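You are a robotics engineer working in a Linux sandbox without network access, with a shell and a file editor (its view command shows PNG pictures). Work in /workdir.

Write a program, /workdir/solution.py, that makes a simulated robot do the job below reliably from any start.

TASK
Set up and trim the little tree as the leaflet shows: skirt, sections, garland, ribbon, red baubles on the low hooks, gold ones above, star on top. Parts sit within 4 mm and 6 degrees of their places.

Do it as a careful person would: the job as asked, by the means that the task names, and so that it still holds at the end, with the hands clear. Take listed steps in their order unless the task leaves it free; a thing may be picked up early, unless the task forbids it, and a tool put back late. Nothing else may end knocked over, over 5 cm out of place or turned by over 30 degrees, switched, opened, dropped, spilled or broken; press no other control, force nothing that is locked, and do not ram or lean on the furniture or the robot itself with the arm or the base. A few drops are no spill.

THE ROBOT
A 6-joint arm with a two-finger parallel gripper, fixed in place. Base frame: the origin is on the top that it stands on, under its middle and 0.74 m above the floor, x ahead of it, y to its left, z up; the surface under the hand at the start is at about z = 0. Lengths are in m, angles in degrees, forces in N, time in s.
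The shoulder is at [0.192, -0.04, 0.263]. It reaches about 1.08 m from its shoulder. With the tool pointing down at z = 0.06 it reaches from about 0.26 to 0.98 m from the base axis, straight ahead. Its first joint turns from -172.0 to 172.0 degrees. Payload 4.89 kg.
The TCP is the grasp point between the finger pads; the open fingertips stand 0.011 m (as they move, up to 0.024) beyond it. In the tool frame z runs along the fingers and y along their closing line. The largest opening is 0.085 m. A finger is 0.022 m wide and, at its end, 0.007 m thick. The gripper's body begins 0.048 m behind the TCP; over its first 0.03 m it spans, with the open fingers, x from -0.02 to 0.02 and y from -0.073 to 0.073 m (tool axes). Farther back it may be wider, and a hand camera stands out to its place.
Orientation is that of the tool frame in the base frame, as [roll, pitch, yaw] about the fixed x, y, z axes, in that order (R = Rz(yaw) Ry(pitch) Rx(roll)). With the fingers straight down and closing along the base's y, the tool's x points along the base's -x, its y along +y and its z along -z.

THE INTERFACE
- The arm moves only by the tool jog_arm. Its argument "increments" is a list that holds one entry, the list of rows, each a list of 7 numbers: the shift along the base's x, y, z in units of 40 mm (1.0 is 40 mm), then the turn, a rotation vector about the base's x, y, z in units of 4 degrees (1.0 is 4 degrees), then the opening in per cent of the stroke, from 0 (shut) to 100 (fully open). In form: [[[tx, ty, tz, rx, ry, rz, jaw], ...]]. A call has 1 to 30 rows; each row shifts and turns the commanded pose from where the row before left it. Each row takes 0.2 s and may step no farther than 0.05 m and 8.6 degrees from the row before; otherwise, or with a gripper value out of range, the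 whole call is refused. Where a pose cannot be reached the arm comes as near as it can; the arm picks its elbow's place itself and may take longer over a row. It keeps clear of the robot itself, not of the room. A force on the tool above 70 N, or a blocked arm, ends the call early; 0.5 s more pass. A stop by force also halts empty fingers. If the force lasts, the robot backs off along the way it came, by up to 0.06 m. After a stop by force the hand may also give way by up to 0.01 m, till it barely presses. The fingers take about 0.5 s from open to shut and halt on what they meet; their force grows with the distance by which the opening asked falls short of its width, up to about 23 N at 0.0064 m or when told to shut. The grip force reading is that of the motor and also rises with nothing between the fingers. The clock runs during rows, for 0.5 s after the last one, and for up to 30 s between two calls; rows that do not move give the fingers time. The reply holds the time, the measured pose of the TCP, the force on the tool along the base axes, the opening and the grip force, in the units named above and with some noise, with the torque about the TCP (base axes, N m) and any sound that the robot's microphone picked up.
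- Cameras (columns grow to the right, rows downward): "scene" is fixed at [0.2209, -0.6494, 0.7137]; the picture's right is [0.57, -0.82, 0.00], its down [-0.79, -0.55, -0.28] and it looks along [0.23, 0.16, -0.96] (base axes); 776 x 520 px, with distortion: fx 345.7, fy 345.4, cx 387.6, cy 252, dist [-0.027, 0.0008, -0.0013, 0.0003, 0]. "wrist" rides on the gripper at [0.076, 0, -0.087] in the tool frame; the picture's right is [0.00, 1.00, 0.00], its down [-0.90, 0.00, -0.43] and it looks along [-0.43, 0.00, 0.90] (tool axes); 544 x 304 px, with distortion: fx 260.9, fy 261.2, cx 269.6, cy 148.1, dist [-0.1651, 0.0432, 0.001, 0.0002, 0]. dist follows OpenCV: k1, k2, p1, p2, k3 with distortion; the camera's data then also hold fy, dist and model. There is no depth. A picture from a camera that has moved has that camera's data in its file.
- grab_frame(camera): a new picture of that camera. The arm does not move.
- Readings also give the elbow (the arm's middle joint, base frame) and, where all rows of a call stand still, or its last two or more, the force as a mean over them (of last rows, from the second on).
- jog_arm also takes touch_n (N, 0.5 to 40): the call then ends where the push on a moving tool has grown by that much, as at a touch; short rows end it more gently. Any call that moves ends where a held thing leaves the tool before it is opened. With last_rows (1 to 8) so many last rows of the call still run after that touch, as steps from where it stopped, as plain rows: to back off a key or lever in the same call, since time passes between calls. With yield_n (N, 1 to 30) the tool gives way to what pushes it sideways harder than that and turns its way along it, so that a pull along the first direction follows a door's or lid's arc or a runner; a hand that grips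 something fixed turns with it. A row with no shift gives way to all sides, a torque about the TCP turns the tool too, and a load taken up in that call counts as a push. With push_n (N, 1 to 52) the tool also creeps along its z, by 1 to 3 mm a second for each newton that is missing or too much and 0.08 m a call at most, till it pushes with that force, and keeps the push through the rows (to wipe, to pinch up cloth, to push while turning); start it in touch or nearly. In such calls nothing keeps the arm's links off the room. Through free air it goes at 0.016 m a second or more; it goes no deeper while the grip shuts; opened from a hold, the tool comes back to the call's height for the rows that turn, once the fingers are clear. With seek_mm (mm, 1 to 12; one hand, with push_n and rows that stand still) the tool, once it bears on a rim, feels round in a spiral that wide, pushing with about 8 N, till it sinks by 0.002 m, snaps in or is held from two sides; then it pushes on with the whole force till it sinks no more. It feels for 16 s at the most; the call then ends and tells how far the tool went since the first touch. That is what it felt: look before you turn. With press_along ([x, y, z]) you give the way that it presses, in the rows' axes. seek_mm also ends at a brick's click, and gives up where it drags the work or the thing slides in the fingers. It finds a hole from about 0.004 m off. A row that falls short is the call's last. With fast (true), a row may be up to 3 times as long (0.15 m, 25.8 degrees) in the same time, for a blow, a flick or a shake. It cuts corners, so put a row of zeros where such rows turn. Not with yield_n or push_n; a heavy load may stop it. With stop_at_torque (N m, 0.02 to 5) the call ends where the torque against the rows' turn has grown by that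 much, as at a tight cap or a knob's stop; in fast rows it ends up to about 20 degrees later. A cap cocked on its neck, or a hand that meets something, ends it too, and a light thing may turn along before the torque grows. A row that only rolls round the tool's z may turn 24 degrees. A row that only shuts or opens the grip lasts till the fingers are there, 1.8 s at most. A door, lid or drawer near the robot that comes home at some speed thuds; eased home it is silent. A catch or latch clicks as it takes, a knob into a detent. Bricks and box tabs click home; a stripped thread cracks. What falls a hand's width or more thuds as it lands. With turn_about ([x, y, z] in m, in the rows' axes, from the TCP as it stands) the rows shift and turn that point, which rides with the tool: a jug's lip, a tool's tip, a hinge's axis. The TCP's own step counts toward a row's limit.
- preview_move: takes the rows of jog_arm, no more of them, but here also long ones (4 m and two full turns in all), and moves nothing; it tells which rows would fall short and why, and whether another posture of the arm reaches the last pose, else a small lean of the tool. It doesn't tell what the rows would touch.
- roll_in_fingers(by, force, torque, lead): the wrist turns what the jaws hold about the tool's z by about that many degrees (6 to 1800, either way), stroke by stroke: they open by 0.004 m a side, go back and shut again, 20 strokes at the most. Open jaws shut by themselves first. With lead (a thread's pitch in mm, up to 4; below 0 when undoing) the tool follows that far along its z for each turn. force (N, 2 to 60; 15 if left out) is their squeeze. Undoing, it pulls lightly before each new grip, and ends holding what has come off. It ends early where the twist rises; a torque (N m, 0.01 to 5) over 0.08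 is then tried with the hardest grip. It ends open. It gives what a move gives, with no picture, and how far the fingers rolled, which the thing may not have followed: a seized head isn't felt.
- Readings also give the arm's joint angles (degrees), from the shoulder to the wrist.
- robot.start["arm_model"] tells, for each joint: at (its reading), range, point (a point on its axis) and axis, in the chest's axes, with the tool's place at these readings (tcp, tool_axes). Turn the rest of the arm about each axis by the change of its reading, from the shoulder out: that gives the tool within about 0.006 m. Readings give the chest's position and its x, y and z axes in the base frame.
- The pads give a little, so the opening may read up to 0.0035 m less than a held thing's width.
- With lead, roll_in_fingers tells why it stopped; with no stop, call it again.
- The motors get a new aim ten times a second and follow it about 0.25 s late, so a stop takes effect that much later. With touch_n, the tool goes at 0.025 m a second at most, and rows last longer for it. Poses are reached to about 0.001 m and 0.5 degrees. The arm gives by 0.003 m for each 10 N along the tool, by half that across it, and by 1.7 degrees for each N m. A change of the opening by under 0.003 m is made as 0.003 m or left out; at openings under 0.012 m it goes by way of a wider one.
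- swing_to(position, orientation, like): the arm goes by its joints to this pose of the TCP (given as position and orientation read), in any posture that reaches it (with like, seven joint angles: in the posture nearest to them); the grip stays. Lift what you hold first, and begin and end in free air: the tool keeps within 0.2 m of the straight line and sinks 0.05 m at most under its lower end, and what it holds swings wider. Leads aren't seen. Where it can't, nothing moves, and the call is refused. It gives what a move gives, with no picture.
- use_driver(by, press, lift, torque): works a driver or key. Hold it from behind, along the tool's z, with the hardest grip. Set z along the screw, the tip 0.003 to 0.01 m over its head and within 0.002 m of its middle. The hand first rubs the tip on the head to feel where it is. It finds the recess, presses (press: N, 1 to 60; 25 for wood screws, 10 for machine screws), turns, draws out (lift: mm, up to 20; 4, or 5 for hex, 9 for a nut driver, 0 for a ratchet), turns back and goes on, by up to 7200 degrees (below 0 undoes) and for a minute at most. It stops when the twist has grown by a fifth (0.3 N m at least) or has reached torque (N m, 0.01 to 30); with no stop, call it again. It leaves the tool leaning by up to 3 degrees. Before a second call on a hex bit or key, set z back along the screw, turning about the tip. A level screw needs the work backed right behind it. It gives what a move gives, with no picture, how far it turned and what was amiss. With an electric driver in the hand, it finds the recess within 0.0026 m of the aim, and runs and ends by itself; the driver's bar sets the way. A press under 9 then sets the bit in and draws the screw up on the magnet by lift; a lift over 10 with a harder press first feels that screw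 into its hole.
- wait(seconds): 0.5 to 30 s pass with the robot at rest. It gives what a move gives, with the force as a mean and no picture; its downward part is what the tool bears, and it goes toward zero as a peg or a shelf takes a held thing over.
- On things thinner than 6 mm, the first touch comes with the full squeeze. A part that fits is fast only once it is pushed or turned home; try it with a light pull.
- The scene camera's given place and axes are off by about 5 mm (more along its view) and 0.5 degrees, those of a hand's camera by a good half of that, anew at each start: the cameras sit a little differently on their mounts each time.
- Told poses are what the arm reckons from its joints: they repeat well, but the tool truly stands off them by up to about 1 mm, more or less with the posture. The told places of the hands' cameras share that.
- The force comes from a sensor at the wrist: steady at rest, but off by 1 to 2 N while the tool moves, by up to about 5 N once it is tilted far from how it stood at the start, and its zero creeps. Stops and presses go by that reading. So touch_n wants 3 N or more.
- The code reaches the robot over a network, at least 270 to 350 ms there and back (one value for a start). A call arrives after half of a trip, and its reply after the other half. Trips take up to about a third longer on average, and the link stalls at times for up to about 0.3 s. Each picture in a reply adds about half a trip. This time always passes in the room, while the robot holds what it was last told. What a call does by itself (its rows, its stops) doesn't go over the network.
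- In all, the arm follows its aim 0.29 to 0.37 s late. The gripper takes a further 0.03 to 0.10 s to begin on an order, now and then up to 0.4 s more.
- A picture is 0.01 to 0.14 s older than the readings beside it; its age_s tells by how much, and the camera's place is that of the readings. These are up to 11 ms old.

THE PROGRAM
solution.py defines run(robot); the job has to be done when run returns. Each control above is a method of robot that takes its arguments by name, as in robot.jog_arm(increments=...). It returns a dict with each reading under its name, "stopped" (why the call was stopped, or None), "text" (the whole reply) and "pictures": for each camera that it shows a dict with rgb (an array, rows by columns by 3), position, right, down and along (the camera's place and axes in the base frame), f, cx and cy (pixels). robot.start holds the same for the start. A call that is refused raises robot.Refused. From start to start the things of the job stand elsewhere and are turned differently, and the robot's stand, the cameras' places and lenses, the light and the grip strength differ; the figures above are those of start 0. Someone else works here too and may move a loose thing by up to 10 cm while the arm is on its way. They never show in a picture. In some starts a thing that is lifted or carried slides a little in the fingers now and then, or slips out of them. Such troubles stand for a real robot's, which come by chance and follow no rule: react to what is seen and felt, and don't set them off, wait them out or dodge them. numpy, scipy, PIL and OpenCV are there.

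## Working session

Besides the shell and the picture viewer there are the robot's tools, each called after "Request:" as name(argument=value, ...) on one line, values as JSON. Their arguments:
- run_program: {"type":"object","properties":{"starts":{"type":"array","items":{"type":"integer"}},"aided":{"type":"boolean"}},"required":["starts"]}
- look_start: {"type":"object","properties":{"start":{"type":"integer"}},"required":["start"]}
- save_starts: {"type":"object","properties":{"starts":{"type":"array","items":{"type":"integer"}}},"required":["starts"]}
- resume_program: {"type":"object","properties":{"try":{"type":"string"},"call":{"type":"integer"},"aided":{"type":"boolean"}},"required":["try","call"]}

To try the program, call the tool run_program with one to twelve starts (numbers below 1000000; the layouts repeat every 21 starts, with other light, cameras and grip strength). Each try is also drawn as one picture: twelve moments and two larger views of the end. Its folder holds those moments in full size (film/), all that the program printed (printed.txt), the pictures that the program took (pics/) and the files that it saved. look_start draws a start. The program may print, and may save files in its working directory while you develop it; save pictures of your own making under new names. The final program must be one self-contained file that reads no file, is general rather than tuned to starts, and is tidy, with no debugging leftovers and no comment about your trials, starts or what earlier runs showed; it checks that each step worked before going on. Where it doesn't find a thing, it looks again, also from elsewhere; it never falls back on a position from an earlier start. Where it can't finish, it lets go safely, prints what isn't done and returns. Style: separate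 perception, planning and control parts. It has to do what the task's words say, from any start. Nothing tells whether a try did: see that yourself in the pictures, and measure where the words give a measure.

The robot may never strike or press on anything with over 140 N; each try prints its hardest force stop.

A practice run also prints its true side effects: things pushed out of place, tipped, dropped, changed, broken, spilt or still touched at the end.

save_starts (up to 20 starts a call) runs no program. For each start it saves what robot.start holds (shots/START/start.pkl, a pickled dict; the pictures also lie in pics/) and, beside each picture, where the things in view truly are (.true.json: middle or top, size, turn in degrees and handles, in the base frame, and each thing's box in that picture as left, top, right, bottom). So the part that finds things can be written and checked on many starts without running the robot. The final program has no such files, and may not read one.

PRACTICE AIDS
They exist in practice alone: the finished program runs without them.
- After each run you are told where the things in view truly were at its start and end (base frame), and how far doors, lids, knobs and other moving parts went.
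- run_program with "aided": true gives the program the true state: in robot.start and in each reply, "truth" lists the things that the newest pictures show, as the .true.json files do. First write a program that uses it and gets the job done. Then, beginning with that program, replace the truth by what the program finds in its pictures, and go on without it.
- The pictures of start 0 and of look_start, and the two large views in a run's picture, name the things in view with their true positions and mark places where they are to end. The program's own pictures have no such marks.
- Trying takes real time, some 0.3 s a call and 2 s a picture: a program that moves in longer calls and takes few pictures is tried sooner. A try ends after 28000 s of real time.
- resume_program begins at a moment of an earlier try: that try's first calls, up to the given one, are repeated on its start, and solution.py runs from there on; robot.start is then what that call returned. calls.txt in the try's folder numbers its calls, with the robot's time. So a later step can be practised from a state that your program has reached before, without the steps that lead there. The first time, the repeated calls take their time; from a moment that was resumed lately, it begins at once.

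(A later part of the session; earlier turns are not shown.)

```bash
cd /workdir; wc -l src/*; ls runs | tail -8; cat dev/mk.sh; cat src/55_job.py
```

```text
    18 src/00_head.py
   285 src/10_geom.py
   232 src/20_view.py
   110 src/22_outlines.py
   243 src/24_find.py
    37 src/26_leaflet.py
   208 src/28_scene.py
   339 src/30_plan.py
   342 src/35_grips.py
    93 src/40_arm.py
   329 src/50_worker.py
   298 src/55_job.py
  2534 total
066_start5
066_start8
067_start2
067_start3014
067_start3018
067_start3019
067_start3021
067_start8
#!/bin/bash
cd /workdir; cat src/*.py "$@" > solution.py; python3 -m py_compile solution.py


class Job(Worker):
    """The steps of the leaflet."""
    ORDER = ("stand", "skirt", "large", "garland", "middle", "ribbon", "small", "red", "gold", "star")
    RING_SLACK = 0.0016        # a ring that lies further off the trunk's axis is pushed to the middle
    HOOK_SLACK = 1.8           # a section that is turned by less counts as not turned
    TURN_SLACK = 3.8           # a part that is turned further is put on again
    LEAN_SLACK = 4.5           # and so is a bauble that leans further

    def __init__(self, robot):
        super().__init__(robot)
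        self.tried = Counter()     # how often each pair of bauble and hook has been taken up

    @property
    def tree(self):
        """The foot of the tree, turned like the large section."""
        return upright(self.scene.parts["stand"].frame.p * [1, 1, 0], self.scene.parts["large"].frame.yaw)

    def next_kind(self):
        return next((kind for kind in self.ORDER if not all(part.fitted for part in self.scene.of_kind(kind))), None)

    def build(self):
        """Works through the steps, taking each up again after a trouble."""
        tries, trouble = Counter(), None
        while kind := self.next_kind():
            tries.update([kind, (kind, trouble)])
            if tries[kind] > 4 + 3 * len(self.scene.of_kind(kind)) or (trouble and tries[kind, trouble] > 3):
                raise Failure("the same step keeps failing")
            try:
                if trouble:
                    self.free_hand()
                    self.check_tree()
                self.fit(kind)
                trouble = None
            except Failure as failure:
                trouble = str(failure)
                print(f"Trouble: {trouble}.")

    def fit(self, kind):
        part = self.scene.of_kind(kind)[0]
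        if kind == "stand":
            self.survey()
        elif kind == "skirt":
            if not self.make_room():
                self.stack(part)
        elif kind in BAUBLES:
            self.hang(kind)
        elif kind in RINGS:
            self.lay_ring(part)
        elif kind == "star":
            self.align_hooks()
            self.check_baubles()
            self.crown(part)
        else:
            if part.astray and kind in RING_UNDER:
                self.uncover_ring(part)
            self.stack(part)

    def free_hand(self):
        self.withdraw()
        if self.carried:
            self.put_back()

    def stand_back(self):
        """Leaves the hand empty and well clear of the tree."""
        with suppress(Failure):
            self.free_hand()
        if self.scene.parts["stand"].fitted:
            with suppress(Failure):
                self.look_at(self.tree(0.2 * UP), 0.45, 90, 20)

    # --- Checks ---

    def is_turned(self, part):
        """Whether a part's hooks, or the star's points, are out of line with the large section's hooks."""
        return part.shape.period >= 90 and abs(wrap(part.frame.yaw - self.tree.yaw, 90)) > self.TURN_SLACK

    def check_tree(self):
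        """Takes note if the tree has been moved."""
        for _ in range(2 * self.scene.parts["stand"].fitted):
            if not self.scene.spot_tree([self.look_at(self.tree.p, 0.36, yaw, 25, True) for yaw in (0, 180)]):
                return

    def check_place(self, part, view=None):
        """Makes sure that a part is in its place on the tree, in a view at hand or else from several sides."""
        part.fitted = (view is not None and self.scene.confirm(part, view)) or any(
            self.scene.confirm(part, self.look_at(*stance)) for stance in checking_views(part, self.tree.p))
        if not part.fitted:
            part.astray, part.hook = True, None
            raise Failure(f"the {part.name} is not in its place")

    def check_bauble(self, part):
        """Makes sure that a bauble hangs on its hook, which may have turned with its section. Tells how far it leans."""
        section = self.scene.parts[TIER[part.kind]]
        view = self.look_at(*checking_views(part, self.tree.p)[0])
        part.fitted = self.scene.confirm(part, view)
        if not part.fitted:
            self.measure_hooks(part.hook, section)
            view = self.look_at(*checking_views(part, self.tree.p)[0])
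            self.check_place(part, view)
        return measure_lean(view, part.kind, hung_frame(section, part.hook))

    def check_baubles(self):
        for part in sorted(self.scene.of_kind(*BAUBLES), key=lambda part: bearing(part.frame.p - self.tree.p)):
            self.check_bauble(part)

    def measure_hooks(self, hook, *sections):
        """Measures how sections on the tree are turned, looking at a hook of the first one. A turn is checked by a new look."""
        for _ in range(3):
            notch, outward = hook_notch(sections[0], hook)
            view, before = self.look_at(notch, 0.22, bearing(outward), 5), [section.frame.yaw for section in sections]
            for section in sections:
                self.check_place(section, view)
                for part in self.scene.hung_on(section):
                    part.frame = hung_frame(section, part.hook)
            if all(abs(wrap(section.frame.yaw - yaw)) < self.HOOK_SLACK for section, yaw in zip(sections, before)):
                return

    # --- Steps ---

    def make_room(self):
        """Moves the stand a little if the tree would be crowded on it; it is then to be measured anew. Tells whether it did."""
        stand, place = self.scene.parts["stand"], better_site(self.scene)
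        if place is not None:
            rests = [[upright(place + z * UP, stand.frame.yaw) for z in (0.02, 0.002)]]
            self.set_down(stand, self.choose_grip(stand, grips_for("stand"), rests), rests)
        return place is not None

    def bring_to_tree(self, part):
        """Takes a part that has been located and brings it over the tree. Returns its way down from there."""
        scene, tree = self.scene, self.tree
        if part.kind == "large":
            _, tree = best_tree(tree.p, scene)
        if part.frame.on_table:
            scene.places.append(part.frame.p)
        grips, entries = grips_for(part.kind), stacking_entries(part.kind, tree)
        choice = self.choose_grip(part, grips, entries)
        if choice is None and part.kind == "star":
            self.shift(part, entries)
            self.locate(part)
            choice = self.choose_grip(part, grips, entries)
        return self.fetch(part, choice, entries)

    def stack(self, part):
        """Sets a part on the peg of the one below, unless it sits there already as it should."""
        self.locate(part)
        if not self.scene.is_seated(part) or self.is_turned(part):
            self.slide_on(part)
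        part.frame = self.scene.seat_of(part)
        self.check_place(part)

    def slide_on(self, part):
        """Slides a part on to its peg. Where it meets the peg's top, it is measured anew and tried aside."""
        entry, hover = self.bring_to_tree(part), part.shape.sleeve + 0.012
        self.go([self.hand_for(entry[0])], 0.005)
        for shift in [*np.zeros((2, 3)), *(0.004 * heading(np.arange(0, 360, 60)))]:
            seated = self.hand_for(entry[-1]).shifted(shift)
            self.go([seated.raised(hover)], 0.005)
            short = self.feel(seated.raised(-0.012), 12) - 0.012
            if -0.0055 < short < 0.013:
                break
            self.go([Frame(self.arm.pose.p + (hover - short) * UP, seated.R)], 0.005)
            if short < 0:
                raise Failure(f"there is nothing under the {part.name}")
            self.gauge()
        else:
            raise Failure(f"the {part.name} does not slide home")
        self.let_go(self.grip.sink + short * (short > 0.003))

    def crown(self, star):
        """Sets the star on top, in line with the hooks."""
        for _ in range(3):
            self.stack(star)
            if not self.is_turned(star):
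                return

    def lay_ring(self, part):
        """Lays a ring round the trunk, unless it lies there already."""
        self.locate(part)
        if not self.scene.is_seated(part):
            entry = self.bring_to_tree(part)
            seated = self.hand_for(entry[-1])
            self.go([self.hand_for(entry[0]), seated.raised(0.01)], 0.01)
            self.feel(seated, 4)
            self.let_go()
        part.frame = self.scene.seat_of(part)
        self.centre_ring(part)

    def uncover_ring(self, section):
        """Makes sure that a section that went astray has not upset the ring that it is to cover, unless it fell on its peg."""
        self.locate(section)
        if self.scene.is_seated(section):
            return
        if section.tipped or section.middle[2] > KINDS["large"].seat:
            self.shift(section, stacking_entries(section.kind, self.tree))
        self.centre_ring(self.scene.parts[RING_UNDER[section.kind]])

    def centre_ring(self, part):
        """Measures a ring on the tree. If it lies aside, pushes it to the middle, up the slope so that it does not jam."""
        radius, height = RING_RIM[part.kind]
        part.fitted = False
        off = self.ring_offset(part)
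        for _ in range(3):
            if np.linalg.norm(off) > self.RING_SLACK:
                rim = self.tree.p + radius * unit(off) + (part.shape.seat + height) * UP
                self.push(rim, BRANCH_RISE * UP - unit(off), np.linalg.norm(off))
                off = self.ring_offset(part)
        if np.linalg.norm(off) > SEAT_LIMIT:
            raise Failure(f"the {part.name} does not stay in the middle")
        part.fitted = True

    def ring_offset(self, part):
        """How far a ring lies off the tree's axis, as seen from opposite sides."""
        for yaws in ((0, 180), (90, -90)):
            views = [self.look_at(part.frame.p, 0.16 + part.shape.radius, yaw, 0, True) for yaw in yaws]
            if self.scene.confirm(part, *views):
                return (part.middle - self.tree.p) * [1, 1, 0]
        part.astray = True
        raise Failure(f"the {part.name} is not in its place")

    def hang(self, kind):
        """Hangs one more bauble of a kind, straight. One that cannot be taken the right way is first set down elsewhere."""
        scene, section = self.scene, self.scene.parts[TIER[kind]]
        loose = [part for part in scene.of_kind(kind) if not part.fitted]
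        for part in loose:
            if part.hook is not None:
                return self.check_bauble(part)
            if part.astray:
                self.locate(part)
        free = [k for k in range(4) if k not in [part.hook for part in scene.hung_on(section)]]
        _, part, hook = min(plan_hanging(loose, section, free, self.obstacles(*loose)),
                            key=lambda option: option[0] + 1.5 * self.tried[option[1:]])
        self.tried[part, hook] += 1
        self.measure_hooks(hook, section)
        self.locate(part)
        entries = hanging_entries(section, hook)
        choice = self.choose_grip(part, hanging_grips(part, entries, self.obstacles(part)), entries)
        if choice is None:
            return self.shift(part, entries)
        for _ in range(3):
            self.take(part, choice)
            self.hook_on(section, hook)
            choice = abs(self.check_bauble(part)) > self.LEAN_SLACK and self.choose_grip(part, grips_for(kind), entries)
            if not choice:
                return

    def hook_on(self, section, hook):
        """Puts the carried bauble on a hook."""
        part = self.carried
        entry = self.bring(lambda: eased_entries(hanging_entries(section, hook), self.grip, self.planned, self.obstacles()))
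        threading = [self.hand_for(frame) for frame in entry]
        try:
            self.go(threading, 0.004)
            self.let_go()
        finally:
            if self.carried:
                self.go(threading[1::-1], 0.004)
            else:
                part.frame, part.hook = hung_frame(section, hook), hook

    def shift(self, part, entries):
        """Sets a part down where it can be taken for one of these entries.

        If there is no other way to get it, it may brush past baubles that hang over it.
        """
        scene = self.scene
        pockets = [scene.tray(pocket) for pocket in free_pockets([other for other in scene.in_pockets if other is not part])]
        hanging = [other for other in scene.hung_on(scene.parts["large"]) if other is not part]
        for brushed, rests in product(([], hanging), resting_entries(part, pockets, scene.places, entries, self.obstacles(part))):
            if choice := self.choose_grip(part, spare_grips(part), rests, brushed):
                break
        self.set_down(part, choice, rests)

    def align_hooks(self):
        """Turns the middle section by one of its hooks till these stand over those of the large one."""
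        large, middle = self.scene.parts["large"], self.scene.parts["middle"]
        for pushes in range(4):
            hook = round((45 - middle.frame.yaw) / 90) % 4
            self.measure_hooks(hook, middle, large)
            off = wrap(middle.frame.yaw - large.frame.yaw, 90)
            if abs(off) < self.HOOK_SLACK or pushes == 3:
                return
            yaw = middle.frame.yaw + 90 * hook - off
            radius, direction = middle.shape.hook + 0.012, heading(yaw - 90 * np.sign(off))
            wire = middle.frame.p + radius * heading(yaw) + 0.005 * UP - 0.0013 * direction
            self.push(wire, direction, radius * np.radians(abs(off)))


def run(robot):
    job = Job(robot)
    try:
        job.build()
    except Failure as trouble:
        print(f"Giving up: {trouble}.")
    job.stand_back()
    undone = [part.name for part in job.scene.parts.values() if not part.fitted]
    print("Not in place: " + ", ".join(undone) + "." if undone else "The tree is set up and trimmed.")
```

```bash
cd /workdir; cat src/50_worker.py
```

```text
class Worker:
    """Moves the hand among the things of the scene, looks at them, and takes and carries them."""

    def __init__(self, robot):
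        self.arm = Arm(robot)
        self.scene = Scene()
        self.camera = Camera()
        self.ground = 0.0      # nothing is planned below this height
        self.carried = None    # the part in the hand
        self.planned = self.grip = None    # how it was to be gripped, and how it is; then half the retreat will do
        self.origin = None     # where it rested before
        self.dropped = None    # the part that fell last, till it is in hand again or in its place
        self.spent = set()     # pairs of part and grip that have failed

    # --- Moving ---

    def obstacles(self, *without):
        """What the hand has to keep clear of. An upper part that was dropped may still be about its seat."""
        parts = [part for part in self.scene.parts.values() if part is not self.carried and part not in without]
        if self.dropped in parts and self.dropped.kind in UPPER_PARTS and not self.dropped.fitted:
            parts.append(replace(self.dropped, frame=self.scene.seat_of(self.dropped)))
        return Obstacles(parts, self.scene.tray, self.scene.leaflet, self.ground)

    @property
    def load(self):
        return self.carried and load_spheres(self.carried.kind, self.grip.held)

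    def check_hold(self):
        """Raises a failure if the carried part has left the fingers."""
        part = self.carried
        if part and self.arm.gap < EMPTY_GAP:
            self.scene.let_fall(part, (self.arm.pose @ self.grip.held).p)
            self.carried, self.dropped = None, part
            raise Failure(f"the {part.name} slipped out of the fingers")

    @property
    def gap(self):
        """The widest that the fingers will be on the next move."""
        return self.arm.gap if self.carried else max(self.arm.gap, self.arm.opening)

    def pace(self, way):
        """The length of the rows along a way. They are short where there is little room, since the arm cuts corners."""
        room = clearances(way, self.gap, self.obstacles(), self.load)
        return np.clip(1.6 * ndimage.minimum_filter1d(room, 3), 0.005, 0.04)

    def go(self, way, step=None):
        """Runs along a way through free air, and checks that the hand and its load have arrived."""
        arm = self.arm
        arrived = arm.follow(way, step or self.pace(way))
        if not arrived or np.linalg.norm(arm.pose.p - way[-1].p) > 0.0012:
            arm.rest()
        arm.reckon()
        self.check_hold()
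        if not arrived or np.linalg.norm(arm.pose.p - way[-1].p) > 0.003:
            raise Failure("the hand was held up on its way")

    def feel(self, pose, force, step=0.0015):
        """Creeps to a pose. If it meets something, tells how far short of the pose the hand is then."""
        met = self.arm.feel(pose, force, step)
        if not met and np.linalg.norm(self.arm.pose.p - pose.p) > 0.003:
            self.arm.rest()
        self.check_hold()
        short = float(np.linalg.norm(self.arm.pose.p - pose.p))
        return short if met or short > 0.003 else 0.0

    def way_to(self, goal, then=()):
        """A clear way that the robot agrees to, with the poses that are to follow it; None if there is none."""
        ways = clear_ways(self.arm.pose, goal, self.gap, self.obstacles(), self.load)
        return next((way for way in islice(ways, 5) if self.arm.can_follow(way, then)), None)

    def withdraw(self):
        """Takes the hand a little away from whatever it is near."""
        self.arm.reckon()
        ways = withdrawing_ways(self.arm.pose, self.arm.gap, self.obstacles(), self.load)
        if way := next(filter(self.arm.can_follow, ways), None):
            self.feel(way[-1], 10, 0.005)
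            self.arm.reckon()

    def push(self, point, direction, distance):
        """Pushes a light thing, by about this distance, with the side of the shut fingers till they are at the point."""
        self.arm.opening = 0.0
        for stroke in pushing_ways(point, direction, distance + 0.008, self.obstacles()):
            way = self.way_to(stroke[0], stroke[1:])
            if way:
                self.go(way)
                if not self.feel(stroke[-2], 5, 0.003):
                    self.feel(stroke[-1], 6, 0.0007)
                return self.go(stroke[-2::-1], 0.006)
        raise Failure("there is no room to push")

    # --- Looking ---

    def look(self):
        return View(self.arm.picture(), self.arm.pose, self.arm.gap, self.camera)

    def look_from(self, poses):
        """A view from the first of these poses that can be reached; None if there is none."""
        if way := next(filter(None, map(self.way_to, poses[:24:3])), None):
            self.go(way)
            return self.look()
        return None

    def look_at(self, target, distance, yaw=0.0, lean=FROM_ABOVE, keep_yaw=False):
        loose_yaw = None if keep_yaw else self.arm.pose.yaw
        view = self.look_from(viewing_poses(np.array(target), distance, yaw, lean, self.obstacles(), loose_yaw))
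        if view is None:
            raise Failure("there is no place to look from")
        return view

    def look_round(self, part, distance):
        """Slanting views of a loose part, each from another side."""
        poses = slanting_poses(part.middle, distance, self.arm.pose.yaw, self.obstacles(), self.obstacles(part))
        while view := self.look_from(poses):
            yield view
            poses = [pose for pose in poses if np.linalg.norm(pose(CAMERA_AT) - view.eye.p) > 0.6 * distance]

    def overview(self, yaw, x=0.33):
        return [self.look_at([x, y, 0], 0.48, yaw, -10, True) for y in (-0.8, -0.45, -0.1)]

    def survey(self):
        """Finds the leaflet and the kit from high up, and calibrates the camera on the stand."""
        scene, stand = self.scene, self.scene.parts["stand"]
        self.go([self.arm.pose.raised(max(0.0, 0.37 - self.arm.pose.p[2]))])
        self.ground = LEAFLET_HEIGHT * np.cos(np.radians(LEAFLET_LEAN)) - 0.02
        for yaw, x in ((180, 0.33), (90, 0.25), (-90, 0.4)):
            views = self.overview(yaw, x)
            if scene.spot_kit(views):
                break
        for sideways in ((-0.55, -0.75), (-0.9, -0.7, -0.5), (-0.6, -0.4, -0.2)):
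            scene.leaflet = scene.leaflet or find_leaflet([self.look_at([0.05, y, 0.08], 0.5, 0, 15, True) for y in sideways])
        if scene.leaflet is None or any(part.frame is None for part in scene.parts.values()):
            raise Failure("the leaflet or some of the kit is not to be seen")
        self.ground = 0.0
        for _ in range(3):
            stand.frame = upright(stand.frame.p * [1, 1, 0])
            close = [self.look_at(stand.frame.p, 0.25, yaw, 0, True) for yaw in (0, 90, 180, -120)]
            if calibrate([(stand, close)] + [(part, views) for part in scene.of_kind("skirt", "garland")]) > LEAST_SHARE["stand"]:
                stand.fitted = True
                scene.spot_kit(views)
                return
            self.locate(stand)
        raise Failure("the stand cannot be measured")

    def locate(self, part):
        """Measures a loose part from close by. Where it is no longer in its place, it is sought further afield."""
        if self.on_its_peg(part) or self.close_up(part):
            return
        last, ruled_out = part.frame, []
        for views, centre, radius in self.searches(part):
            for _ in range(2):
                if not self.scene.glimpse(part, views, centre, radius, ruled_out):
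                    break
                ruled_out.append(part.middle)
                if self.close_up(part):
                    return
                part.frame = last
        raise Failure(f"the {part.name} is not to be found")

    def on_its_peg(self, part):
        """Whether a part sits on its own peg. One that went astray near there may have come down on it."""
        seat = self.scene.seat_of(part)
        if not part.shape.sleeve or np.linalg.norm((part.frame.p - seat.p)[:2]) > 0.06:
            return False
        if not part.astray:
            return self.scene.is_seated(part)
        stances = checking_views(replace(part, frame=seat), seat.p)
        return self.scene.spot_seated(part, [self.look_at(*stance) for stance in stances])

    def searches(self, part):
        """Views in which to seek a lost part, with the centre and radius of what they show."""
        foot = self.scene.parts["stand"].frame.p
        yield list(islice(self.look_round(part, 0.38), 2)), part.middle, 0.25
        yield self.overview(180), *EVERYWHERE
        for yaw in range(0, 360, 90) if part.kind in TRINKETS else ():
            yield [self.look_at(foot + 0.08 * heading(yaw), 0.3, yaw + side, 30) for side in (-25, 25)], foot, 0.25
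        yield self.overview(90, 0.2), *EVERYWHERE
        yield self.overview(-90, 0.45), *EVERYWHERE

    def close_up(self, part):
        """Looks at a loose part till it is seen where it was expected. Tells whether it was."""
        for _ in range(3):
            before = part.middle
            if not self.sight(part):
                return False
            if np.linalg.norm(part.middle - before) < 0.02:
                return True
        return False

    def sight(self, part):
        """Looks for a loose part about where it was. Tells whether it was found."""
        scene, before = self.scene, part.middle
        distance = 0.19 if part.kind in TRINKETS else 0.2 + 1.1 * part.shape.radius
        if part.seat is not None:
            if not scene.spot_tray([self.look_at(scene.tray.p, 0.26)], scene.tray.p, 0.13):
                return False
            if not part.astray or np.linalg.norm(part.middle - before) > 0.005:
                return True
        elif not part.astray:
            if part.kind in TRINKETS or scene.spot_level(part, [self.look_at(part.frame.p, distance)], before, 0.13):
                return True
        views, sides = [], self.look_round(part, distance)
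        for more in (3, 2):
            views += islice(sides, more)
            if len(views) < 2:
                return False
            if part.seat is not None and scene.refine(part, views):
                return True
            part.seat = None
            if scene.spot_fallen(part, views):
                return True
        return False

    # --- Handling ---

    def choose_grip(self, part, grips, entries, brushed=()):
        """A grip with which the part can be taken, carried and set in its place, and the way to it; None if there is none."""
        obstacles = self.obstacles(part, *brushed)
        grips = [grip for grip in grips if (part, grip) not in self.spent] or grips
        for _, grip in rank_grips(part, grips, entries, obstacles, 10):
            hand = part.frame @ grip.hand
            taking = [hand] + leaving_poses(part, hand)
            self.arm.opening = grip.opening
            way = self.way_to(hand.backed(APPROACH), taking)
            for entry in rank_entries(entries, grip, obstacles, hand)[:3 * bool(way)]:
                placing, load = placing_poses(entry, grip), load_spheres(part.kind, grip.held)
                carrying = next(clear_ways(taking[-1], placing[0], grip.width, obstacles, load), None)
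                if carrying and self.arm.can_follow(way + taking + carrying, placing):
                    return grip, way
        return None

    def take(self, part, choice):
        """Grips a part, lifts it and measures how it sits in the hand."""
        if choice is None:
            part.astray = True
            raise Failure(f"there is no way to grip the {part.name}")
        arm, (grip, way) = self.arm, choice
        try:
            self.go(way)
            short = self.close_on(part, grip)
        except Failure:
            part.astray = True
            self.spent.add((part, grip))
            raise
        self.carried, self.origin, self.dropped = part, part.frame, None
        self.planned, self.grip = grip, replace(grip, hand=grip.hand.backed(short), retreat=grip.retreat / 2)
        leaving = leaving_poses(part, arm.aim)
        part.seat, part.hook, part.fitted = None, None, False
        self.go(leaving, 0.006)
        self.gauge()

    def close_on(self, part, grip):
        """Looks once more, goes in and shuts the fingers. Tells how far short of the planned grip they are."""
        if not self.scene.refine(part, [self.look()]):
            raise Failure(f"the {part.name} is not where it was")
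        hand = part.frame @ grip.hand
        if self.feel(hand.backed(0.02), 5, 0.004) or (short := self.feel(hand, 5)) > 0.005:
            raise Failure(f"the hand met something on its way to the {part.name}")
        self.arm.grip(0)
        if not self.arm.holds(grip.width):
            self.arm.grip(grip.opening)
            raise Failure(f"the fingers missed the {part.name}")
        return short

    def gauge(self):
        """Measures how the carried part sits in the hand."""
        part = self.carried
        if not self.arm.holds(self.grip.width):
            raise Failure(f"the {part.name} has shifted in the fingers")
        fix = measure_held(self.look(), part.kind, self.grip.held)
        if convincing(fix, part.kind):
            self.grip = replace(self.grip, hand=fix.frame.inverse())

    def hand_for(self, frame):
        return frame @ self.grip.hand

    def carry(self, entries):
        """Carries the part to the start of the first of these entries that can be reached."""
        for entry in entries[:6]:
            placing = placing_poses(entry, self.grip)
            if way := self.way_to(placing[0], placing[1:]):
                self.go(way)
                return entry
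        raise Failure(f"there is no way to carry the {self.carried.name}")

    def bring(self, ranked_entries):
        """Carries the part to an entry that is still clear once it is known how the part sits in the hand there."""
        for _ in range(3):
            entry = self.carry(ranked_entries())
            self.gauge()
            placing = placing_poses(entry, self.grip)
            if clearances(placing, self.grip.release, self.obstacles()).min() > -0.005 and self.arm.can_follow(placing):
                return entry
        raise Failure(f"there is no room to set the {self.carried.name} in")

    def fetch(self, part, choice, entries):
        """Takes a part and brings it to the best of these entries."""
        self.take(part, choice)
        return self.bring(lambda: rank_entries(entries, self.grip, self.obstacles(), self.arm.pose))

    def let_go(self, sink=0.0):
        """Opens the fingers and draws them back. With sink, they first loosen and let the part slide that far down."""
        part, arm = self.carried, self.arm
        self.check_hold()
        part.frame, part.astray, self.carried = arm.pose @ self.grip.held, True, None
        if sink:
            arm.grip(self.grip.width + 0.003)
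            self.feel(arm.aim.raised(-sink), 5)
        arm.grip(self.grip.release)
        try:
            self.go([arm.aim.backed(self.planned.retreat)], 0.008)
        except Failure:
            self.withdraw()

    def set_down(self, part, choice, rests):
        """Takes a part and sets it down on the best of these ways."""
        rest = self.fetch(part, choice, rests)
        self.go([self.hand_for(rest[0])], 0.005)
        self.feel(self.hand_for(rest[-1].raised(-0.008)), 4)
        self.let_go()

    def put_back(self):
        """Sets the carried part down where it was taken or, if there is no way there, under the hand."""
        above = self.origin.raised(0.03)
        way = self.way_to(self.hand_for(above)) or self.way_to(above @ self.planned.hand)
        if way:
            self.go(way)
        self.feel(self.arm.pose.raised(-self.arm.pose.p[2]), 5)
        self.let_go()
```

```bash
cd /workdir; cat runs/067_start3014/printed.txt; echo; tail -60 runs/067_start3014/log.txt | cut -c1-200; echo; cat runs/067_start3018/printed.txt; cat /tmp/drop.py
```

```text
Trouble: the middle section was dropped by the test.
Trouble: there is no place to look from.
Trouble: there is no way to grip the garland.
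Trouble: there is no way to grip the garland.
Trouble: there is no way to grip the garland.
Trouble: there is no way to grip the garland.
Giving up: the same step keeps failing.
Not in place: middle section, small section, garland, ribbon, red bauble 1, red bauble 2, red bauble 3, red bauble 4, gold bauble 1, gold bauble 2, gold bauble 3, gold bauble 4, star.

  # p041_middle_locate_sight t 384.8 hand [ 0.392 -0.327  0.192] [105.  20.   0.]
     fix middle OK 0.16/136 [ 0.428  -0.4126  0.0015] yaw 30.8 tilt 3.0 err 16 -31 5 y14 tilt 3/140 
PRINT Trouble: there is no place to look from.
     jog {'touch_n': 10} t 396.6 [0.3919, -0.3269, 0.2319] left [ 0.1 -0.1  0.3] F [-0.6, -0.4, -0.4] gap 0.0 None
  # p042_middle_build_check_tree t 401.4 hand [ 0.513 -0.517  0.211] [-0. 25. -0.]
  # p043_middle_build_check_tree t 410.6 hand [ 0.22  -0.517  0.211] [-180.   25.    0.]
     fix tree OK 0.33/240 [ 0.3651 -0.5172 -0.0001] yaw -1.0 tilt 0.0  
== garland t 410.6 cpu 97
  # p044_garland_locate_sight t 416.0 hand [ 0.41  -0.517  0.272] [180. -20.   0.]
     fix garland !!NO 0.01/81 [ 0.3655 -0.5176  0.1045] yaw 105.1 tilt 0.8 err -3 -47 -2 y-0 tilt 1/19 
  # p045_garland_locate_sight t 420.7 hand [ 0.292 -0.518  0.267] [180.  20.  -0.]
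  # p046_garland_locate_sight t 424.8 hand [ 0.329 -0.454  0.266] [120.  20.   0.]
  # p047_garland_locate_sight t 431.0 hand [ 0.329 -0.582  0.267] [-120.   20.    0.]
     fix garland OK 0.69/268 [ 0.3691 -0.4754  0.1057] yaw -1.0 tilt 19.4 err 0 -3 -1 y0 tilt 19/19 
  # p048_garland_locate_sight t 440.8 hand [ 0.332 -0.335  0.211] [105.  50.  -0.]
  # p049_garland_locate_sight t 445.6 hand [ 0.508 -0.437  0.21 ] [15. 50. -0.]
  # p050_garland_locate_sight t 449.3 hand [ 0.441 -0.35   0.21 ] [60. 50.  0.]
     fix garland OK 0.57/269 [ 0.3677 -0.4753  0.1055] yaw -1.1 tilt 19.1 err -1 -3 -1 y0 tilt 19/19 
   grip garland None
PRINT Trouble: there is no way to grip the garland.
     jog {'touch_n': 10} t 454.9 [0.4409, -0.3506, 0.2486] left [-0.1  0.4  1.3] F [-0.2, 0.5, -1.0] gap 0.0 None
  # p051_garland_build_check_tree t 458.8 hand [ 0.513 -0.516  0.21 ] [ 0. 25.  0.]
  # p052_garland_build_check_tree t 471.8 hand [ 0.22  -0.518  0.21 ] [180.  25.  -0.]
     fix tree OK 0.32/240 [ 0.365  -0.5174 -0.0001] yaw -1.0 tilt 0.0  
== garland t 471.8 cpu 102
  # p053_garland_locate_sight t 478.9 hand [ 0.331 -0.335  0.209] [105.  50.  -0.]
  # p054_garland_locate_sight t 482.8 hand [ 0.441 -0.35   0.21 ] [60. 50.  1.]
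  # p055_garland_locate_sight t 486.6 hand [ 0.506 -0.437  0.209] [14. 50. -0.]
     fix garland OK 0.56/268 [ 0.3668 -0.4755  0.1055] yaw -1.1 tilt 19.3 err -2 -3 -1 y0 tilt 19/19 
   grip garland None
PRINT Trouble: there is no way to grip the garland.
     jog {'touch_n': 10} t 492.4 [0.5064, -0.4376, 0.2484] left [-0.3  0.7  0.7] F [2.0, 1.4, -1.7] gap 0.0 None
  # p056_garland_build_check_tree t 495.2 hand [ 0.513 -0.517  0.211] [ 0. 25.  0.]
  # p057_garland_build_check_tree t 504.4 hand [ 0.22  -0.516  0.21 ] [-180.   25.    0.]
     fix tree OK 0.33/240 [ 0.365  -0.5173 -0.0001] yaw -1.0 tilt 0.0  
== garland t 504.4 cpu 106
  # p058_garland_locate_sight t 510.7 hand [ 0.367 -0.331  0.21 ] [90. 50.  0.]
  # p059_garland_locate_sight t 514.5 hand [ 0.468 -0.373  0.21 ] [45. 50.  0.]
  # p060_garland_locate_sight t 522.1 hand [ 0.294 -0.474  0.266] [-180.   20.    0.]
     fix garland OK 0.51/280 [ 0.3683 -0.4759  0.1063] yaw -1.1 tilt 19.3 err -0 -3 0 y-0 tilt 19/19 
   grip garland None
PRINT Trouble: there is no way to grip the garland.
     jog {'touch_n': 10} t 527.0 [0.2935, -0.4735, 0.3066] left [ 0.2 -0.1 -0.6] F [-0.7, -0.6, 0.6] gap 0.0 None
  # p061_garland_build_check_tree t 534.4 hand [ 0.512 -0.517  0.211] [-0. 25. -0.]
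  # p062_garland_build_check_tree t 543.7 hand [ 0.22  -0.517  0.21 ] [-180.   25.    0.]
     fix tree OK 0.31/240 [ 0.3648 -0.5172 -0.0001] yaw -1.0 tilt 0.0  
== garland t 543.7 cpu 109
  # p063_garland_locate_sight t 549.6 hand [ 0.331 -0.336  0.21 ] [105.  50.  -0.]
  # p064_garland_locate_sight t 553.5 hand [ 0.439 -0.351  0.21 ] [60. 50.  0.]
  # p065_garland_locate_sight t 557.2 hand [ 0.506 -0.437  0.21 ] [16. 50.  0.]
     fix garland OK 0.58/270 [ 0.3673 -0.4754  0.1056] yaw -1.1 tilt 19.1 err -1 -3 -1 y-0 tilt 19/19 
   grip garland None
PRINT Trouble: there is no way to grip the garland.
PRINT Giving up: the same step keeps failing.
== final t 557.2 cpu 111
     jog {'touch_n': 10} t 562.4 [0.5065, -0.437, 0.2503] left [-0.2  0.2 -0.2] F [2.3, 1.0, -1.3] gap 0.0 None
  # p066_final_run_stand_back t 566.6 hand [ 0.367 -0.332  0.491] [90. 20. -0.]
PRINT Not in place: middle section, small section, garland, ribbon, red bauble 1, red bauble 2, red bauble 3, red bauble 4, gold bauble 1, gold bauble 2, gold bauble 3, gold bauble 4, star.
FINAL bauble tilts []
END t 566.6 cpu 111

Trouble: the middle section was dropped by the test.
Trouble: there is no place to look from.
Trouble: there is no way to grip the garland.
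Trouble: there is no way to grip the garland.
Trouble: there is no way to grip the garland.
Trouble: there is no way to grip the garland.
Giving up: the same step keeps failing.
Not in place: middle section, small section, garland, ribbon, red bauble 1, red bauble 2, red bauble 3, red bauble 4, gold bauble 1, gold bauble 2, gold bauble 3, gold bauble 4, star.

_dropped=set(); _btt=Job.bring_to_tree
def _drop(self,part):
    entry=_btt(self,part)
    x=self.tree.p[0]; off=OFFS(x)
    if part.shape.sleeve and part.kind not in _dropped and (off==0 or part.kind in UPPER_PARTS):
        _dropped.add(part.kind); log('NOTE TEST DROP',part.kind,off)
        self.go([self.hand_for(entry[0]).shifted(off*heading(100.0))],0.005)
        at=self.arm.pose
        self.arm.grip(self.grip.release); self.arm.rest()
        self.arm.follow([self.arm.aim.backed(0.07)],0.008); self.arm.grip(0)
        self.scene.let_fall(part,(at@self.grip.held).p); self.carried=None; self.dropped=part
        raise Failure(f'the {part.name} was dropped by the test')
    return entry
Job.bring_to_tree=_drop
def OFFS(x): return 0.012 if abs(x-0.367)<0.004 else 0.03 if abs(x-0.375)<0.004 else 0.055 if abs(x-0.337)<0.004 else 0
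def _cap(r,s):
    if s.reading['t']>1900: raise RuntimeError('test time cap')
_wrap(Arm,'picture',_cap)
_wrap(G,'find_seated',lambda r,v,k,s:log('     seated? %s %.2f/%.0f'%(k,r.share,r.sought),_err(k,r.frame)))
```

```bash
cd /workdir; cat src/35_grips.py
```

```text
@dataclass(frozen=True, eq=False)
class Grip:
    hand: Frame        # in the frame of the part
    width: float
    opening: float     # before the grip
    release: float     # opening that lets it go
    cost: float
    sink: float = 0.0  # how far the loosened fingers have to slide down before they can open
    retreat: float = 0.06      # how far the hand then goes straight back

    @property
    def held(self):
        return self.hand.inverse()


def pinch(point, yaw, lean, width, depth=0.0, roll=0.0):
    """The hand with its fingertips this deep past a point."""
    hand = Frame(np.array(point, float), turn(roll * heading(yaw)) @ hand_turns(yaw, lean, 0.0))
    return hand.backed(fingertip(width) - depth)


def dip(lean):
    """How far the corner of a leaning fingertip lies below its middle."""
    return 0.011 * abs(np.sin(np.radians(lean)))


def trunk_grips(kind):
    lowest, width, leans = {"stand": (0.038, 0.019, (0, 15, -15)), "skirt": (0.029, 0.033, (0, 15, -15)),
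                            "large": (0.058, 0.019, (0, 15, 25, 35, -20)), "middle": (0.0525, 0.019, (0, 15, 25, -20)),
                            "small": (0.076, 0.010, (0, 20, -20))}[kind]
    for lean, yaw in product(leans, np.arange(0.0, 360, 15)):
        yield Grip(pinch((lowest + dip(lean)) * UP, yaw, lean, width), width, width + 0.024, width + 0.018,
                   0.006 * abs(lean) + 0.1 * (lean < 0))


def ring_grips(kind):
    """By the wall, with the pads flat on it."""
    for lean, yaw, side in product((0, -15, 15, -25, 25, -35, 35, -45, 45), np.arange(0.0, 360, 15), (1, -1)):
        if kind == "garland":
            point = 0.064 * heading(yaw) + (0.002 + dip(lean)) * UP
            yield Grip(pinch(point, yaw + 90 * side, lean, 0.011), 0.011, 0.03, 0.021, 0.03 * abs(lean))
        else:
            up_wall = UP * np.cos(np.radians(RIBBON_SLOPE)) - heading(yaw) * np.sin(np.radians(RIBBON_SLOPE))
            point = 0.0508 * heading(yaw) + (0.0095 + dip(lean)) * up_wall - 0.00015 * lean * heading(yaw + 90 * side)
            hand = pinch(point, yaw + 90 * side, lean, 0.004, roll=-side * RIBBON_SLOPE)
            yield Grip(hand, 0.004, 0.015, 0.013, 0.006 * abs(lean))


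def ball_grip(centre, yaw, lean, roll, cost):
    """By a bauble's ball, near the lower corner of the pads."""
    hand = pinch(centre, yaw, lean, 0.028, 0.004, roll)
    return Grip(hand.shifted(-0.004 * np.sign(lean) * hand.R[:, 0]), 0.028, 0.0345, 0.037, cost, retreat=0.045)


def bauble_grips():
    """With the loop between or beside the fingers. Those in which the camera sees the loop edge on cost most."""
    for lean, askew, side in product((26, 33, 41, 49, -26, -33, -41, -49, -57, -65), (0, -15, 15, -30, 30, -45, 45), (90, -90)):
        cost = 0.01 * abs(askew) + 0.004 * abs(abs(lean) - 35) + 0.3 * (lean < 0) + 0.4 * (-45 < lean < -30)
        yield ball_grip(BALL_RADIUS * UP, side + askew, lean, 0.0, cost)


def spare_grips(part):
    """Grips for a part that has fallen. Those for a bauble are from above whichever way it lies, clear of its loop."""
    if part.tipped:
        return [Grip(pinch(0.078 * UP, yaw, lean, 0.010, 0.007), 0.010, 0.026, 0.028, 0.05 * abs(lean))
                for lean, yaw in product((50, -50, 60, -60, 70, -70), np.arange(0.0, 360, 10))]
    if part.kind in SECTIONS:
        return grips_for(part.kind)
    if part.kind == "star":
        return [star_front_grip(way * lean, side, askew)
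                for lean, way, side, askew in product((68, 80, 94, 108, 122), (1, -1), (90, -90), (0, 12, -12, 24, -24))]
    leans = (0, 13, 20, 26, 33, 41, 49, 57, 65, 72)
    grips = [ball_grip(part.middle, yaw, lean, roll, 0.6 + 0.03 * abs(roll))
             for lean, yaw, roll in product(np.unique([leans, np.negative(leans)]), np.arange(0, 360, 7.5), (0, 8, -8))]
    rooms = part_clearance(part, placed_spheres(hand_spheres(grips[0].width), *stacked([grip.hand for grip in grips])))
    return [replace(grip, hand=part.frame.inverse() @ grip.hand) for grip, room in zip(grips, rooms) if room > -0.001]


def star_front_grip(lean, side, askew):
    """By the sleeve, under the points."""
    hand = pinch(0.0118 * UP, side + askew, lean, 0.018, 0.003)
    return Grip(hand, 0.018, 0.026, 0.028, 1.5 + 0.04 * abs(askew), sink=0.007, retreat=0.021)


def star_grips():
    """By the sleeve: with a finger on each face of the star, or else from the front, under its points.

    Those in which the camera looks down the star's axis cost more.
    """
    for lean, askew, side in product((15, 30, 45, 55, 65, -15, -30, -45, -55, -65), (0, -12, 12, -20, 20), (0, 180)):
        if abs(askew) < 15 or abs(lean) > 50:
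            yield Grip(pinch((0.006 + dip(lean)) * UP, side + askew, lean, 0.018), 0.018, 0.03, 0.026,
                       0.004 * abs(lean - 20) + 0.03 * abs(askew) + 0.3 * (-50 < lean < -20))
    for lean, side, askew in product((-68, 68, -80, 80), (90, -90), (0, 6, -6, 12, -12)):
        yield star_front_grip(lean, side, askew)


@cache
def grips_for(kind):
    if kind in TRINKETS:
        return list(star_grips() if kind == "star" else bauble_grips())
    return list(ring_grips(kind) if kind in RINGS else trunk_grips(kind))


def threading_shifts(out):
    """Where a bauble passes, from its place on a hook that points out: its loop goes over the tip, inwards, and down."""
    return [along * out + up * UP for along, up in ((0.032, 0.0188), (0.016, 0.0188), (0, 0.0095), (0, 0.0015))]


def hanging_entries(section, k):
    """Ways of a bauble on to a hook, one for each way round."""
    hung = hung_frame(section, k)
    return [[hung.shifted(shift) @ turned(spin(side)) for shift in threading_shifts(-hung.R[:, 1])] for side in (0, 180)]


def stacking_entries(kind, tree):
    """Ways of a part down the tree's axis, one for each turn that it may have there."""
    shape = KINDS[kind]
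    if kind in RINGS:
        above, rest = 0.075, 0.007 if kind == "ribbon" else 0.005
    else:
        above, rest = shape.sleeve + (0.035 if kind == "skirt" else 0.012), 0.0
    yaws = np.arange(0, 360, 90 if shape.period >= 90 else 15)
    return [[tree @ upright((shape.seat + z) * UP, yaw) for z in (above, (above + rest) / 2, rest)] for yaw in yaws]


def resting_frames(kind, pockets, places):
    """A part as it rests on these places of the table, and a bauble upright in these pockets."""
    rest = STAR_LYING if kind == "star" else BAUBLE_LYING if kind in BAUBLES else upright(0.001 * UP)
    frames = [upright(place, yaw) @ rest @ turned(spin(side))
              for place, yaw, side in product(places, range(0, 360, 90), (0, 180))]
    return frames + [upright(pocket, yaw) for pocket, yaw in product(pockets, range(0, 360, 30)) if kind in BAUBLES]


def staging_frames(bauble, places):
    """A bauble, tilted as it is now, on these places of the table with its loop pointing away from the robot."""
    lying = bauble.frame.shifted(BALL_RADIUS * UP - bauble.middle)
    return [upright(place, bearing(place - SHOULDER) - bearing(lying.R[:, 2]) + aside) @ lying
            for place, aside in product(places, (0, 45, -45))]


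def pushing_ways(point, direction, run_up, obstacles):
    """Clear ways on which the side of the shut fingers comes down and then pushes along a direction up to a point."""
    for roll, side in product((0, 20, -20, 35, -35, 50, -50), (1, -1)):
        hand = hand_pose(point - 0.011 * direction * [1, 1, 0], bearing(side * direction), 0.0, roll).backed(fingertip(0.0))
        start = hand.shifted(-run_up * direction)
        way = [start.backed(APPROACH), start.backed(APPROACH / 2), start, hand]
        if clearances(way[:-1], 0.0, obstacles).min() > 0.001:
            yield way


def risk(room):
    """What a clearance costs: nothing when it is ample, without limit when things overlap."""
    return np.where(room < -0.003, np.inf, 2 * np.exp(-np.maximum(room, -0.003) / 0.004) + np.exp(-np.abs(room) / 0.02))


def leaving_poses(part, hand):
    """The way on which the hand takes a part from where it rests."""
    if part.hook is not None:
        return [hand.shifted(shift) for shift in threading_shifts(-heading(part.frame.yaw + 90))[-2::-1]]
    if part.kind in BAUBLES:
        return [hand.raised(0.009), hand.raised(0.009).backed(0.025)]
    may_be_on_peg = part.kind == "star" or part.frame.p[2] > part.shape.seat - 0.01
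    return [hand.raised(0.008), hand.raised(max(0.02, may_be_on_peg * (part.shape.sleeve + 0.008)))]


def placing_poses(entry, grip):
    """The hand's way in with a part, and its way out again."""
    hands = [frame @ grip.hand for frame in entry]
    return hands + [hands[-1].backed(grip.retreat * k / 3) for k in (1, 2, 3)]


def rooms(groups, gap, obstacles, spots=(), loads=None):
    """The least clearance in each of several equally long groups of hand poses.

    Column 0 is that from the obstacles; one more column follows for each of the parts in spots.
    """
    poses = [pose for group in groups for pose in group]
    columns = [clearances(poses, gap, obstacles)]
    if spots:
        hand = placed_spheres(hand_spheres(gap), *stacked(poses))
        columns += [part_clearance(spot, hand) for spot in spots]
    least = np.stack(columns, 1).reshape(len(groups), -1, len(columns)).min(1)
    if loads is not None:
        least = np.minimum(least, np.stack([obstacles.clearance(loads)] + [part_clearance(s, loads) for s in spots], 1))
    return least


def taking_rooms(part, grips, obstacles, spots=()):
    """The rooms of the hand and of the lifted part for each grip. A bauble's loop needs room all along its way."""
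    hands = [part.frame @ grip.hand for grip in grips]
    groups = [[hand.backed(APPROACH * k / 4) for k in range(5)] + leaving_poses(part, hand) for hand in hands]
    p, R = stacked([group[-1] @ grip.held for group, grip in zip(groups, grips)])
    loads = [placed_spheres(part_spheres(part.kind), p, R)]
    if part.kind in BAUBLES and part.hook is None:
        lifted = leaving_poses(part, part.frame)[0].p
        loop = np.array(part_extras(part.kind))
        loads += [placed_spheres(loop, lifted + share * (p - lifted), R) for share in (0, 0.25, 0.5, 0.75)]
    return rooms(groups, grips[0].opening, obstacles, spots, np.concatenate(loads, 1))


def placing_costs(entries, grip, obstacles):
    return risk(rooms([placing_poses(entry, grip) for entry in entries], grip.release, obstacles)[:, 0])


def rank_entries(entries, grip, obstacles, hand):
    """Those entries that are clear, the roomiest and the nearest to the hand first."""
    costs = placing_costs(entries, grip, obstacles) + [0.1 * effort(hand, entry[0] @ grip.hand) for entry in entries]
    return [entries[k] for k in np.argsort(costs) if np.isfinite(costs[k])]


def eased_entries(entries, grip, planned, obstacles):
    """Clear entries for a bauble that sits aslant in the hand. Where room is short, it goes on its hook aslant."""
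    slant = Rotation.from_matrix(planned.hand.R @ grip.held.R).as_rotvec(degrees=True)
    top, ranked = upright((LOOP_Z + LOOP_RADIUS) * UP), []
    for share, entry in product((0.0, 0.3, 0.6, 1.0), entries):
        entry = [frame @ top @ turned(turn(share * slant)) @ top.inverse() for frame in entry]
        ranked.append((placing_costs([entry], grip, obstacles)[0] + 0.1 * share * np.linalg.norm(slant), entry))
    return [entry for cost, entry in sorted(ranked, key=lambda item: item[0]) if np.isfinite(cost)]


def rank_grips(part, grips, entries, obstacles, count):
    """The best grips for a part, each after its cost: the hand is clear both where it takes it and where it sets it."""
    costs = risk(taking_rooms(part, grips, obstacles)[:, 0]) + [grip.cost for grip in grips] if grips else []
    ranked = []
    for k in np.argsort(costs):
        if np.isinf(costs[k]) or (len(ranked) >= count and costs[k] > ranked[count - 1][0]):
            break
        cost = costs[k] + placing_costs(entries, grips[k], obstacles).min()
        if np.isfinite(cost):
            ranked = sorted(ranked + [(cost, grips[k])], key=lambda item: item[0])
    return ranked[:count]


EASY_COST, SHIFTING_COST = 3.3, 7.0        # of a grip with room to spare, and of setting a bauble down elsewhere first


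def hanging_grips(part, entries, obstacles):
    """The grips with which a bauble is better hung at once than set down elsewhere first."""
    ranked = rank_grips(part, grips_for(part.kind), entries, obstacles, 10)
    if not ranked or ranked[0][0] > EASY_COST:
        ranked += rank_grips(part, spare_grips(part), entries, obstacles, 10)
    return [grip for cost, grip in ranked if cost < SHIFTING_COST]


def resting_entries(part, pockets, places, entries, obstacles):
    """Ever wider choices of ways to set a part down.

    First come those after which it is easiest to take for one of its entries; the last only bring it into the open.
    """
    grips, frames = grips_for(part.kind), resting_frames(part.kind, pockets, places)
    later = np.array([grip.cost + placing_costs(entries, grip, obstacles).min() for grip in grips])
    grips, later = list(compress(grips, later <= later.min() + 3.0)), later[later <= later.min() + 3.0]
    costs = np.array([np.min(later + risk(taking_rooms(replace(part, frame=frame), grips, obstacles)[:, 0])) for frame in frames])
    choices = [list(compress(frames, costs < costs.min() + slack)) for slack in (1.0, 4.0)]
    if part.kind in BAUBLES:
        choices.append(staging_frames(part, places))
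    return [[[frame.raised(0.03), frame.raised(0.002)] for frame in choice] for choice in choices if choice]


def plan_hanging(baubles, section, hooks, obstacles):
    """The choices of bauble and hook to go on with, each after the cost of hanging them all.

    The obstacles leave these baubles out.
    """
    grips = grips_for(baubles[0].kind)
    entries = [hanging_entries(section, k) for k in hooks]
    spots = baubles + [Part("", baubles[0].kind, pair[0][-1]) for pair in entries]
    taking = [taking_rooms(bauble, grips, obstacles, spots) for bauble in baubles]
    hanging = [rooms([placing_poses(pair[int(grip.hand.R[1, 2] < 0)], grip) for grip in grips], grips[0].release,
                     obstacles, spots, np.array([[(*frame(BALL_RADIUS * UP), BALL_RADIUS) for frame in pair[0]]]))
               for pair in entries]
    own = np.array([grip.cost for grip in grips])
    suits_lying = np.array([abs(hand_angles(grip.hand)[1]) > 40 for grip in grips])

    @cache
    def options(left, free):
        found = []
        for b, h in product(left, free):
            present = [0] + [1 + k for k in left - {b}] + [1 + len(baubles) + k for k in range(len(hooks)) if k not in free]
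            placing = own + risk(hanging[h][:, present].min(1))
            at_once = np.min(placing + risk(taking[b][:, present].min(1)))
            by_shifting = SHIFTING_COST + min(placing[suits_lying].min(), placing.min() + 4.0, 50.0)
            later = options(left - {b}, free - {h})
            found.append((min(at_once, by_shifting) + (0.99 * later[0][0] if later else 0), b, h))
        return sorted(found)

    return [(cost, baubles[b], hooks[h]) for cost, b, h in options(frozenset(range(len(baubles))), frozenset(range(len(hooks))))]


def trimming_cost(tree, trinkets, tray, leaflet):
    """How hard it will be to hang all baubles on the tree if it stands and is turned like this."""
    built = {kind: Part(kind, kind, tree.raised(KINDS[kind].seat)) for kind in ("skirt",) + SECTIONS + RINGS}
    total = 0.0
    for kind, waiting in (("red", ("gold", "star")), ("gold", ("star",))):
        others = list(built.values()) + [part for part in trinkets if part.kind in waiting]
        if kind == "gold":
            others += [Part("", "red", hung_frame(built["large"], k)) for k in range(4)]
        baubles = [part for part in trinkets if part.kind == kind]
        total += plan_hanging(baubles, built[TIER[kind]], range(4), Obstacles(others, tray, leaflet))[0][0]
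    return total


def best_tree(place, scene):
    """The cost of trimming a tree on this place if it is turned the best way, and its frame then."""
    trees = [upright(place, yaw) for yaw in np.arange(0, 90, 10.0)]
    costs = [trimming_cost(tree, scene.of_kind(*TRINKETS), scene.tray, scene.leaflet) for tree in trees]
    return min(costs), trees[np.argmin(costs)]


def site_cost(place, scene):
    """How hard it will be to set up and trim the tree on this place, between the tray and the loose parts."""
    skirt = KINDS["skirt"].radius
    gaps = [box_clearance(scene.tray, TRAY_HALF, np.array([[[*place, skirt]]]))[0]]
    for part in scene.of_kind("middle", "small", *RINGS, *TRINKETS):
        needed = skirt if part.kind in RINGS else skirt + 0.015
        gaps.append(np.linalg.norm((place - part.frame.p)[:2]) - part.shape.radius - needed)
    return np.interp(min(gaps), (-0.05, -0.003, -0.002, 0.02), (400, 40, 4, 0)) + best_tree(place, scene)[0]


FAIR_SITE_COST = 42.0      # of a place that will do for the tree
STAND_MOVES = (0.044, 5.0), (0.09, 25.0)       # how far the stand may be moved to such a place, and what that costs


def better_site(scene):
    """Where to set a stand round which the tree has too little room, as near as will do; None if it is to stay."""
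    stand = scene.parts["stand"]
    here, spots = stand.frame.p * [1, 1, 0], np.array([part.frame.p[:2] for part in scene.others(stand)])
    obstacles = Obstacles(scene.others(stand), scene.tray, scene.leaflet)

    def free(place):
        among_kit = np.all((place[:2] > spots.min(0)) & (place[:2] < spots.max(0)))
        return among_kit and obstacles.clearance(load_spheres("stand", upright(place + 0.008 * UP))[None])[0] > 0.007

    options = [(site_cost(here, scene), None)]
    for distance, moving in STAND_MOVES:
        if all(cost > FAIR_SITE_COST for cost, _ in options):
            places = here + distance * heading(np.arange(0, 360, 30))
            options += [(moving + site_cost(place, scene), place) for place in places if free(place)]
    return min(options, key=lambda option: option[0])[1]
```

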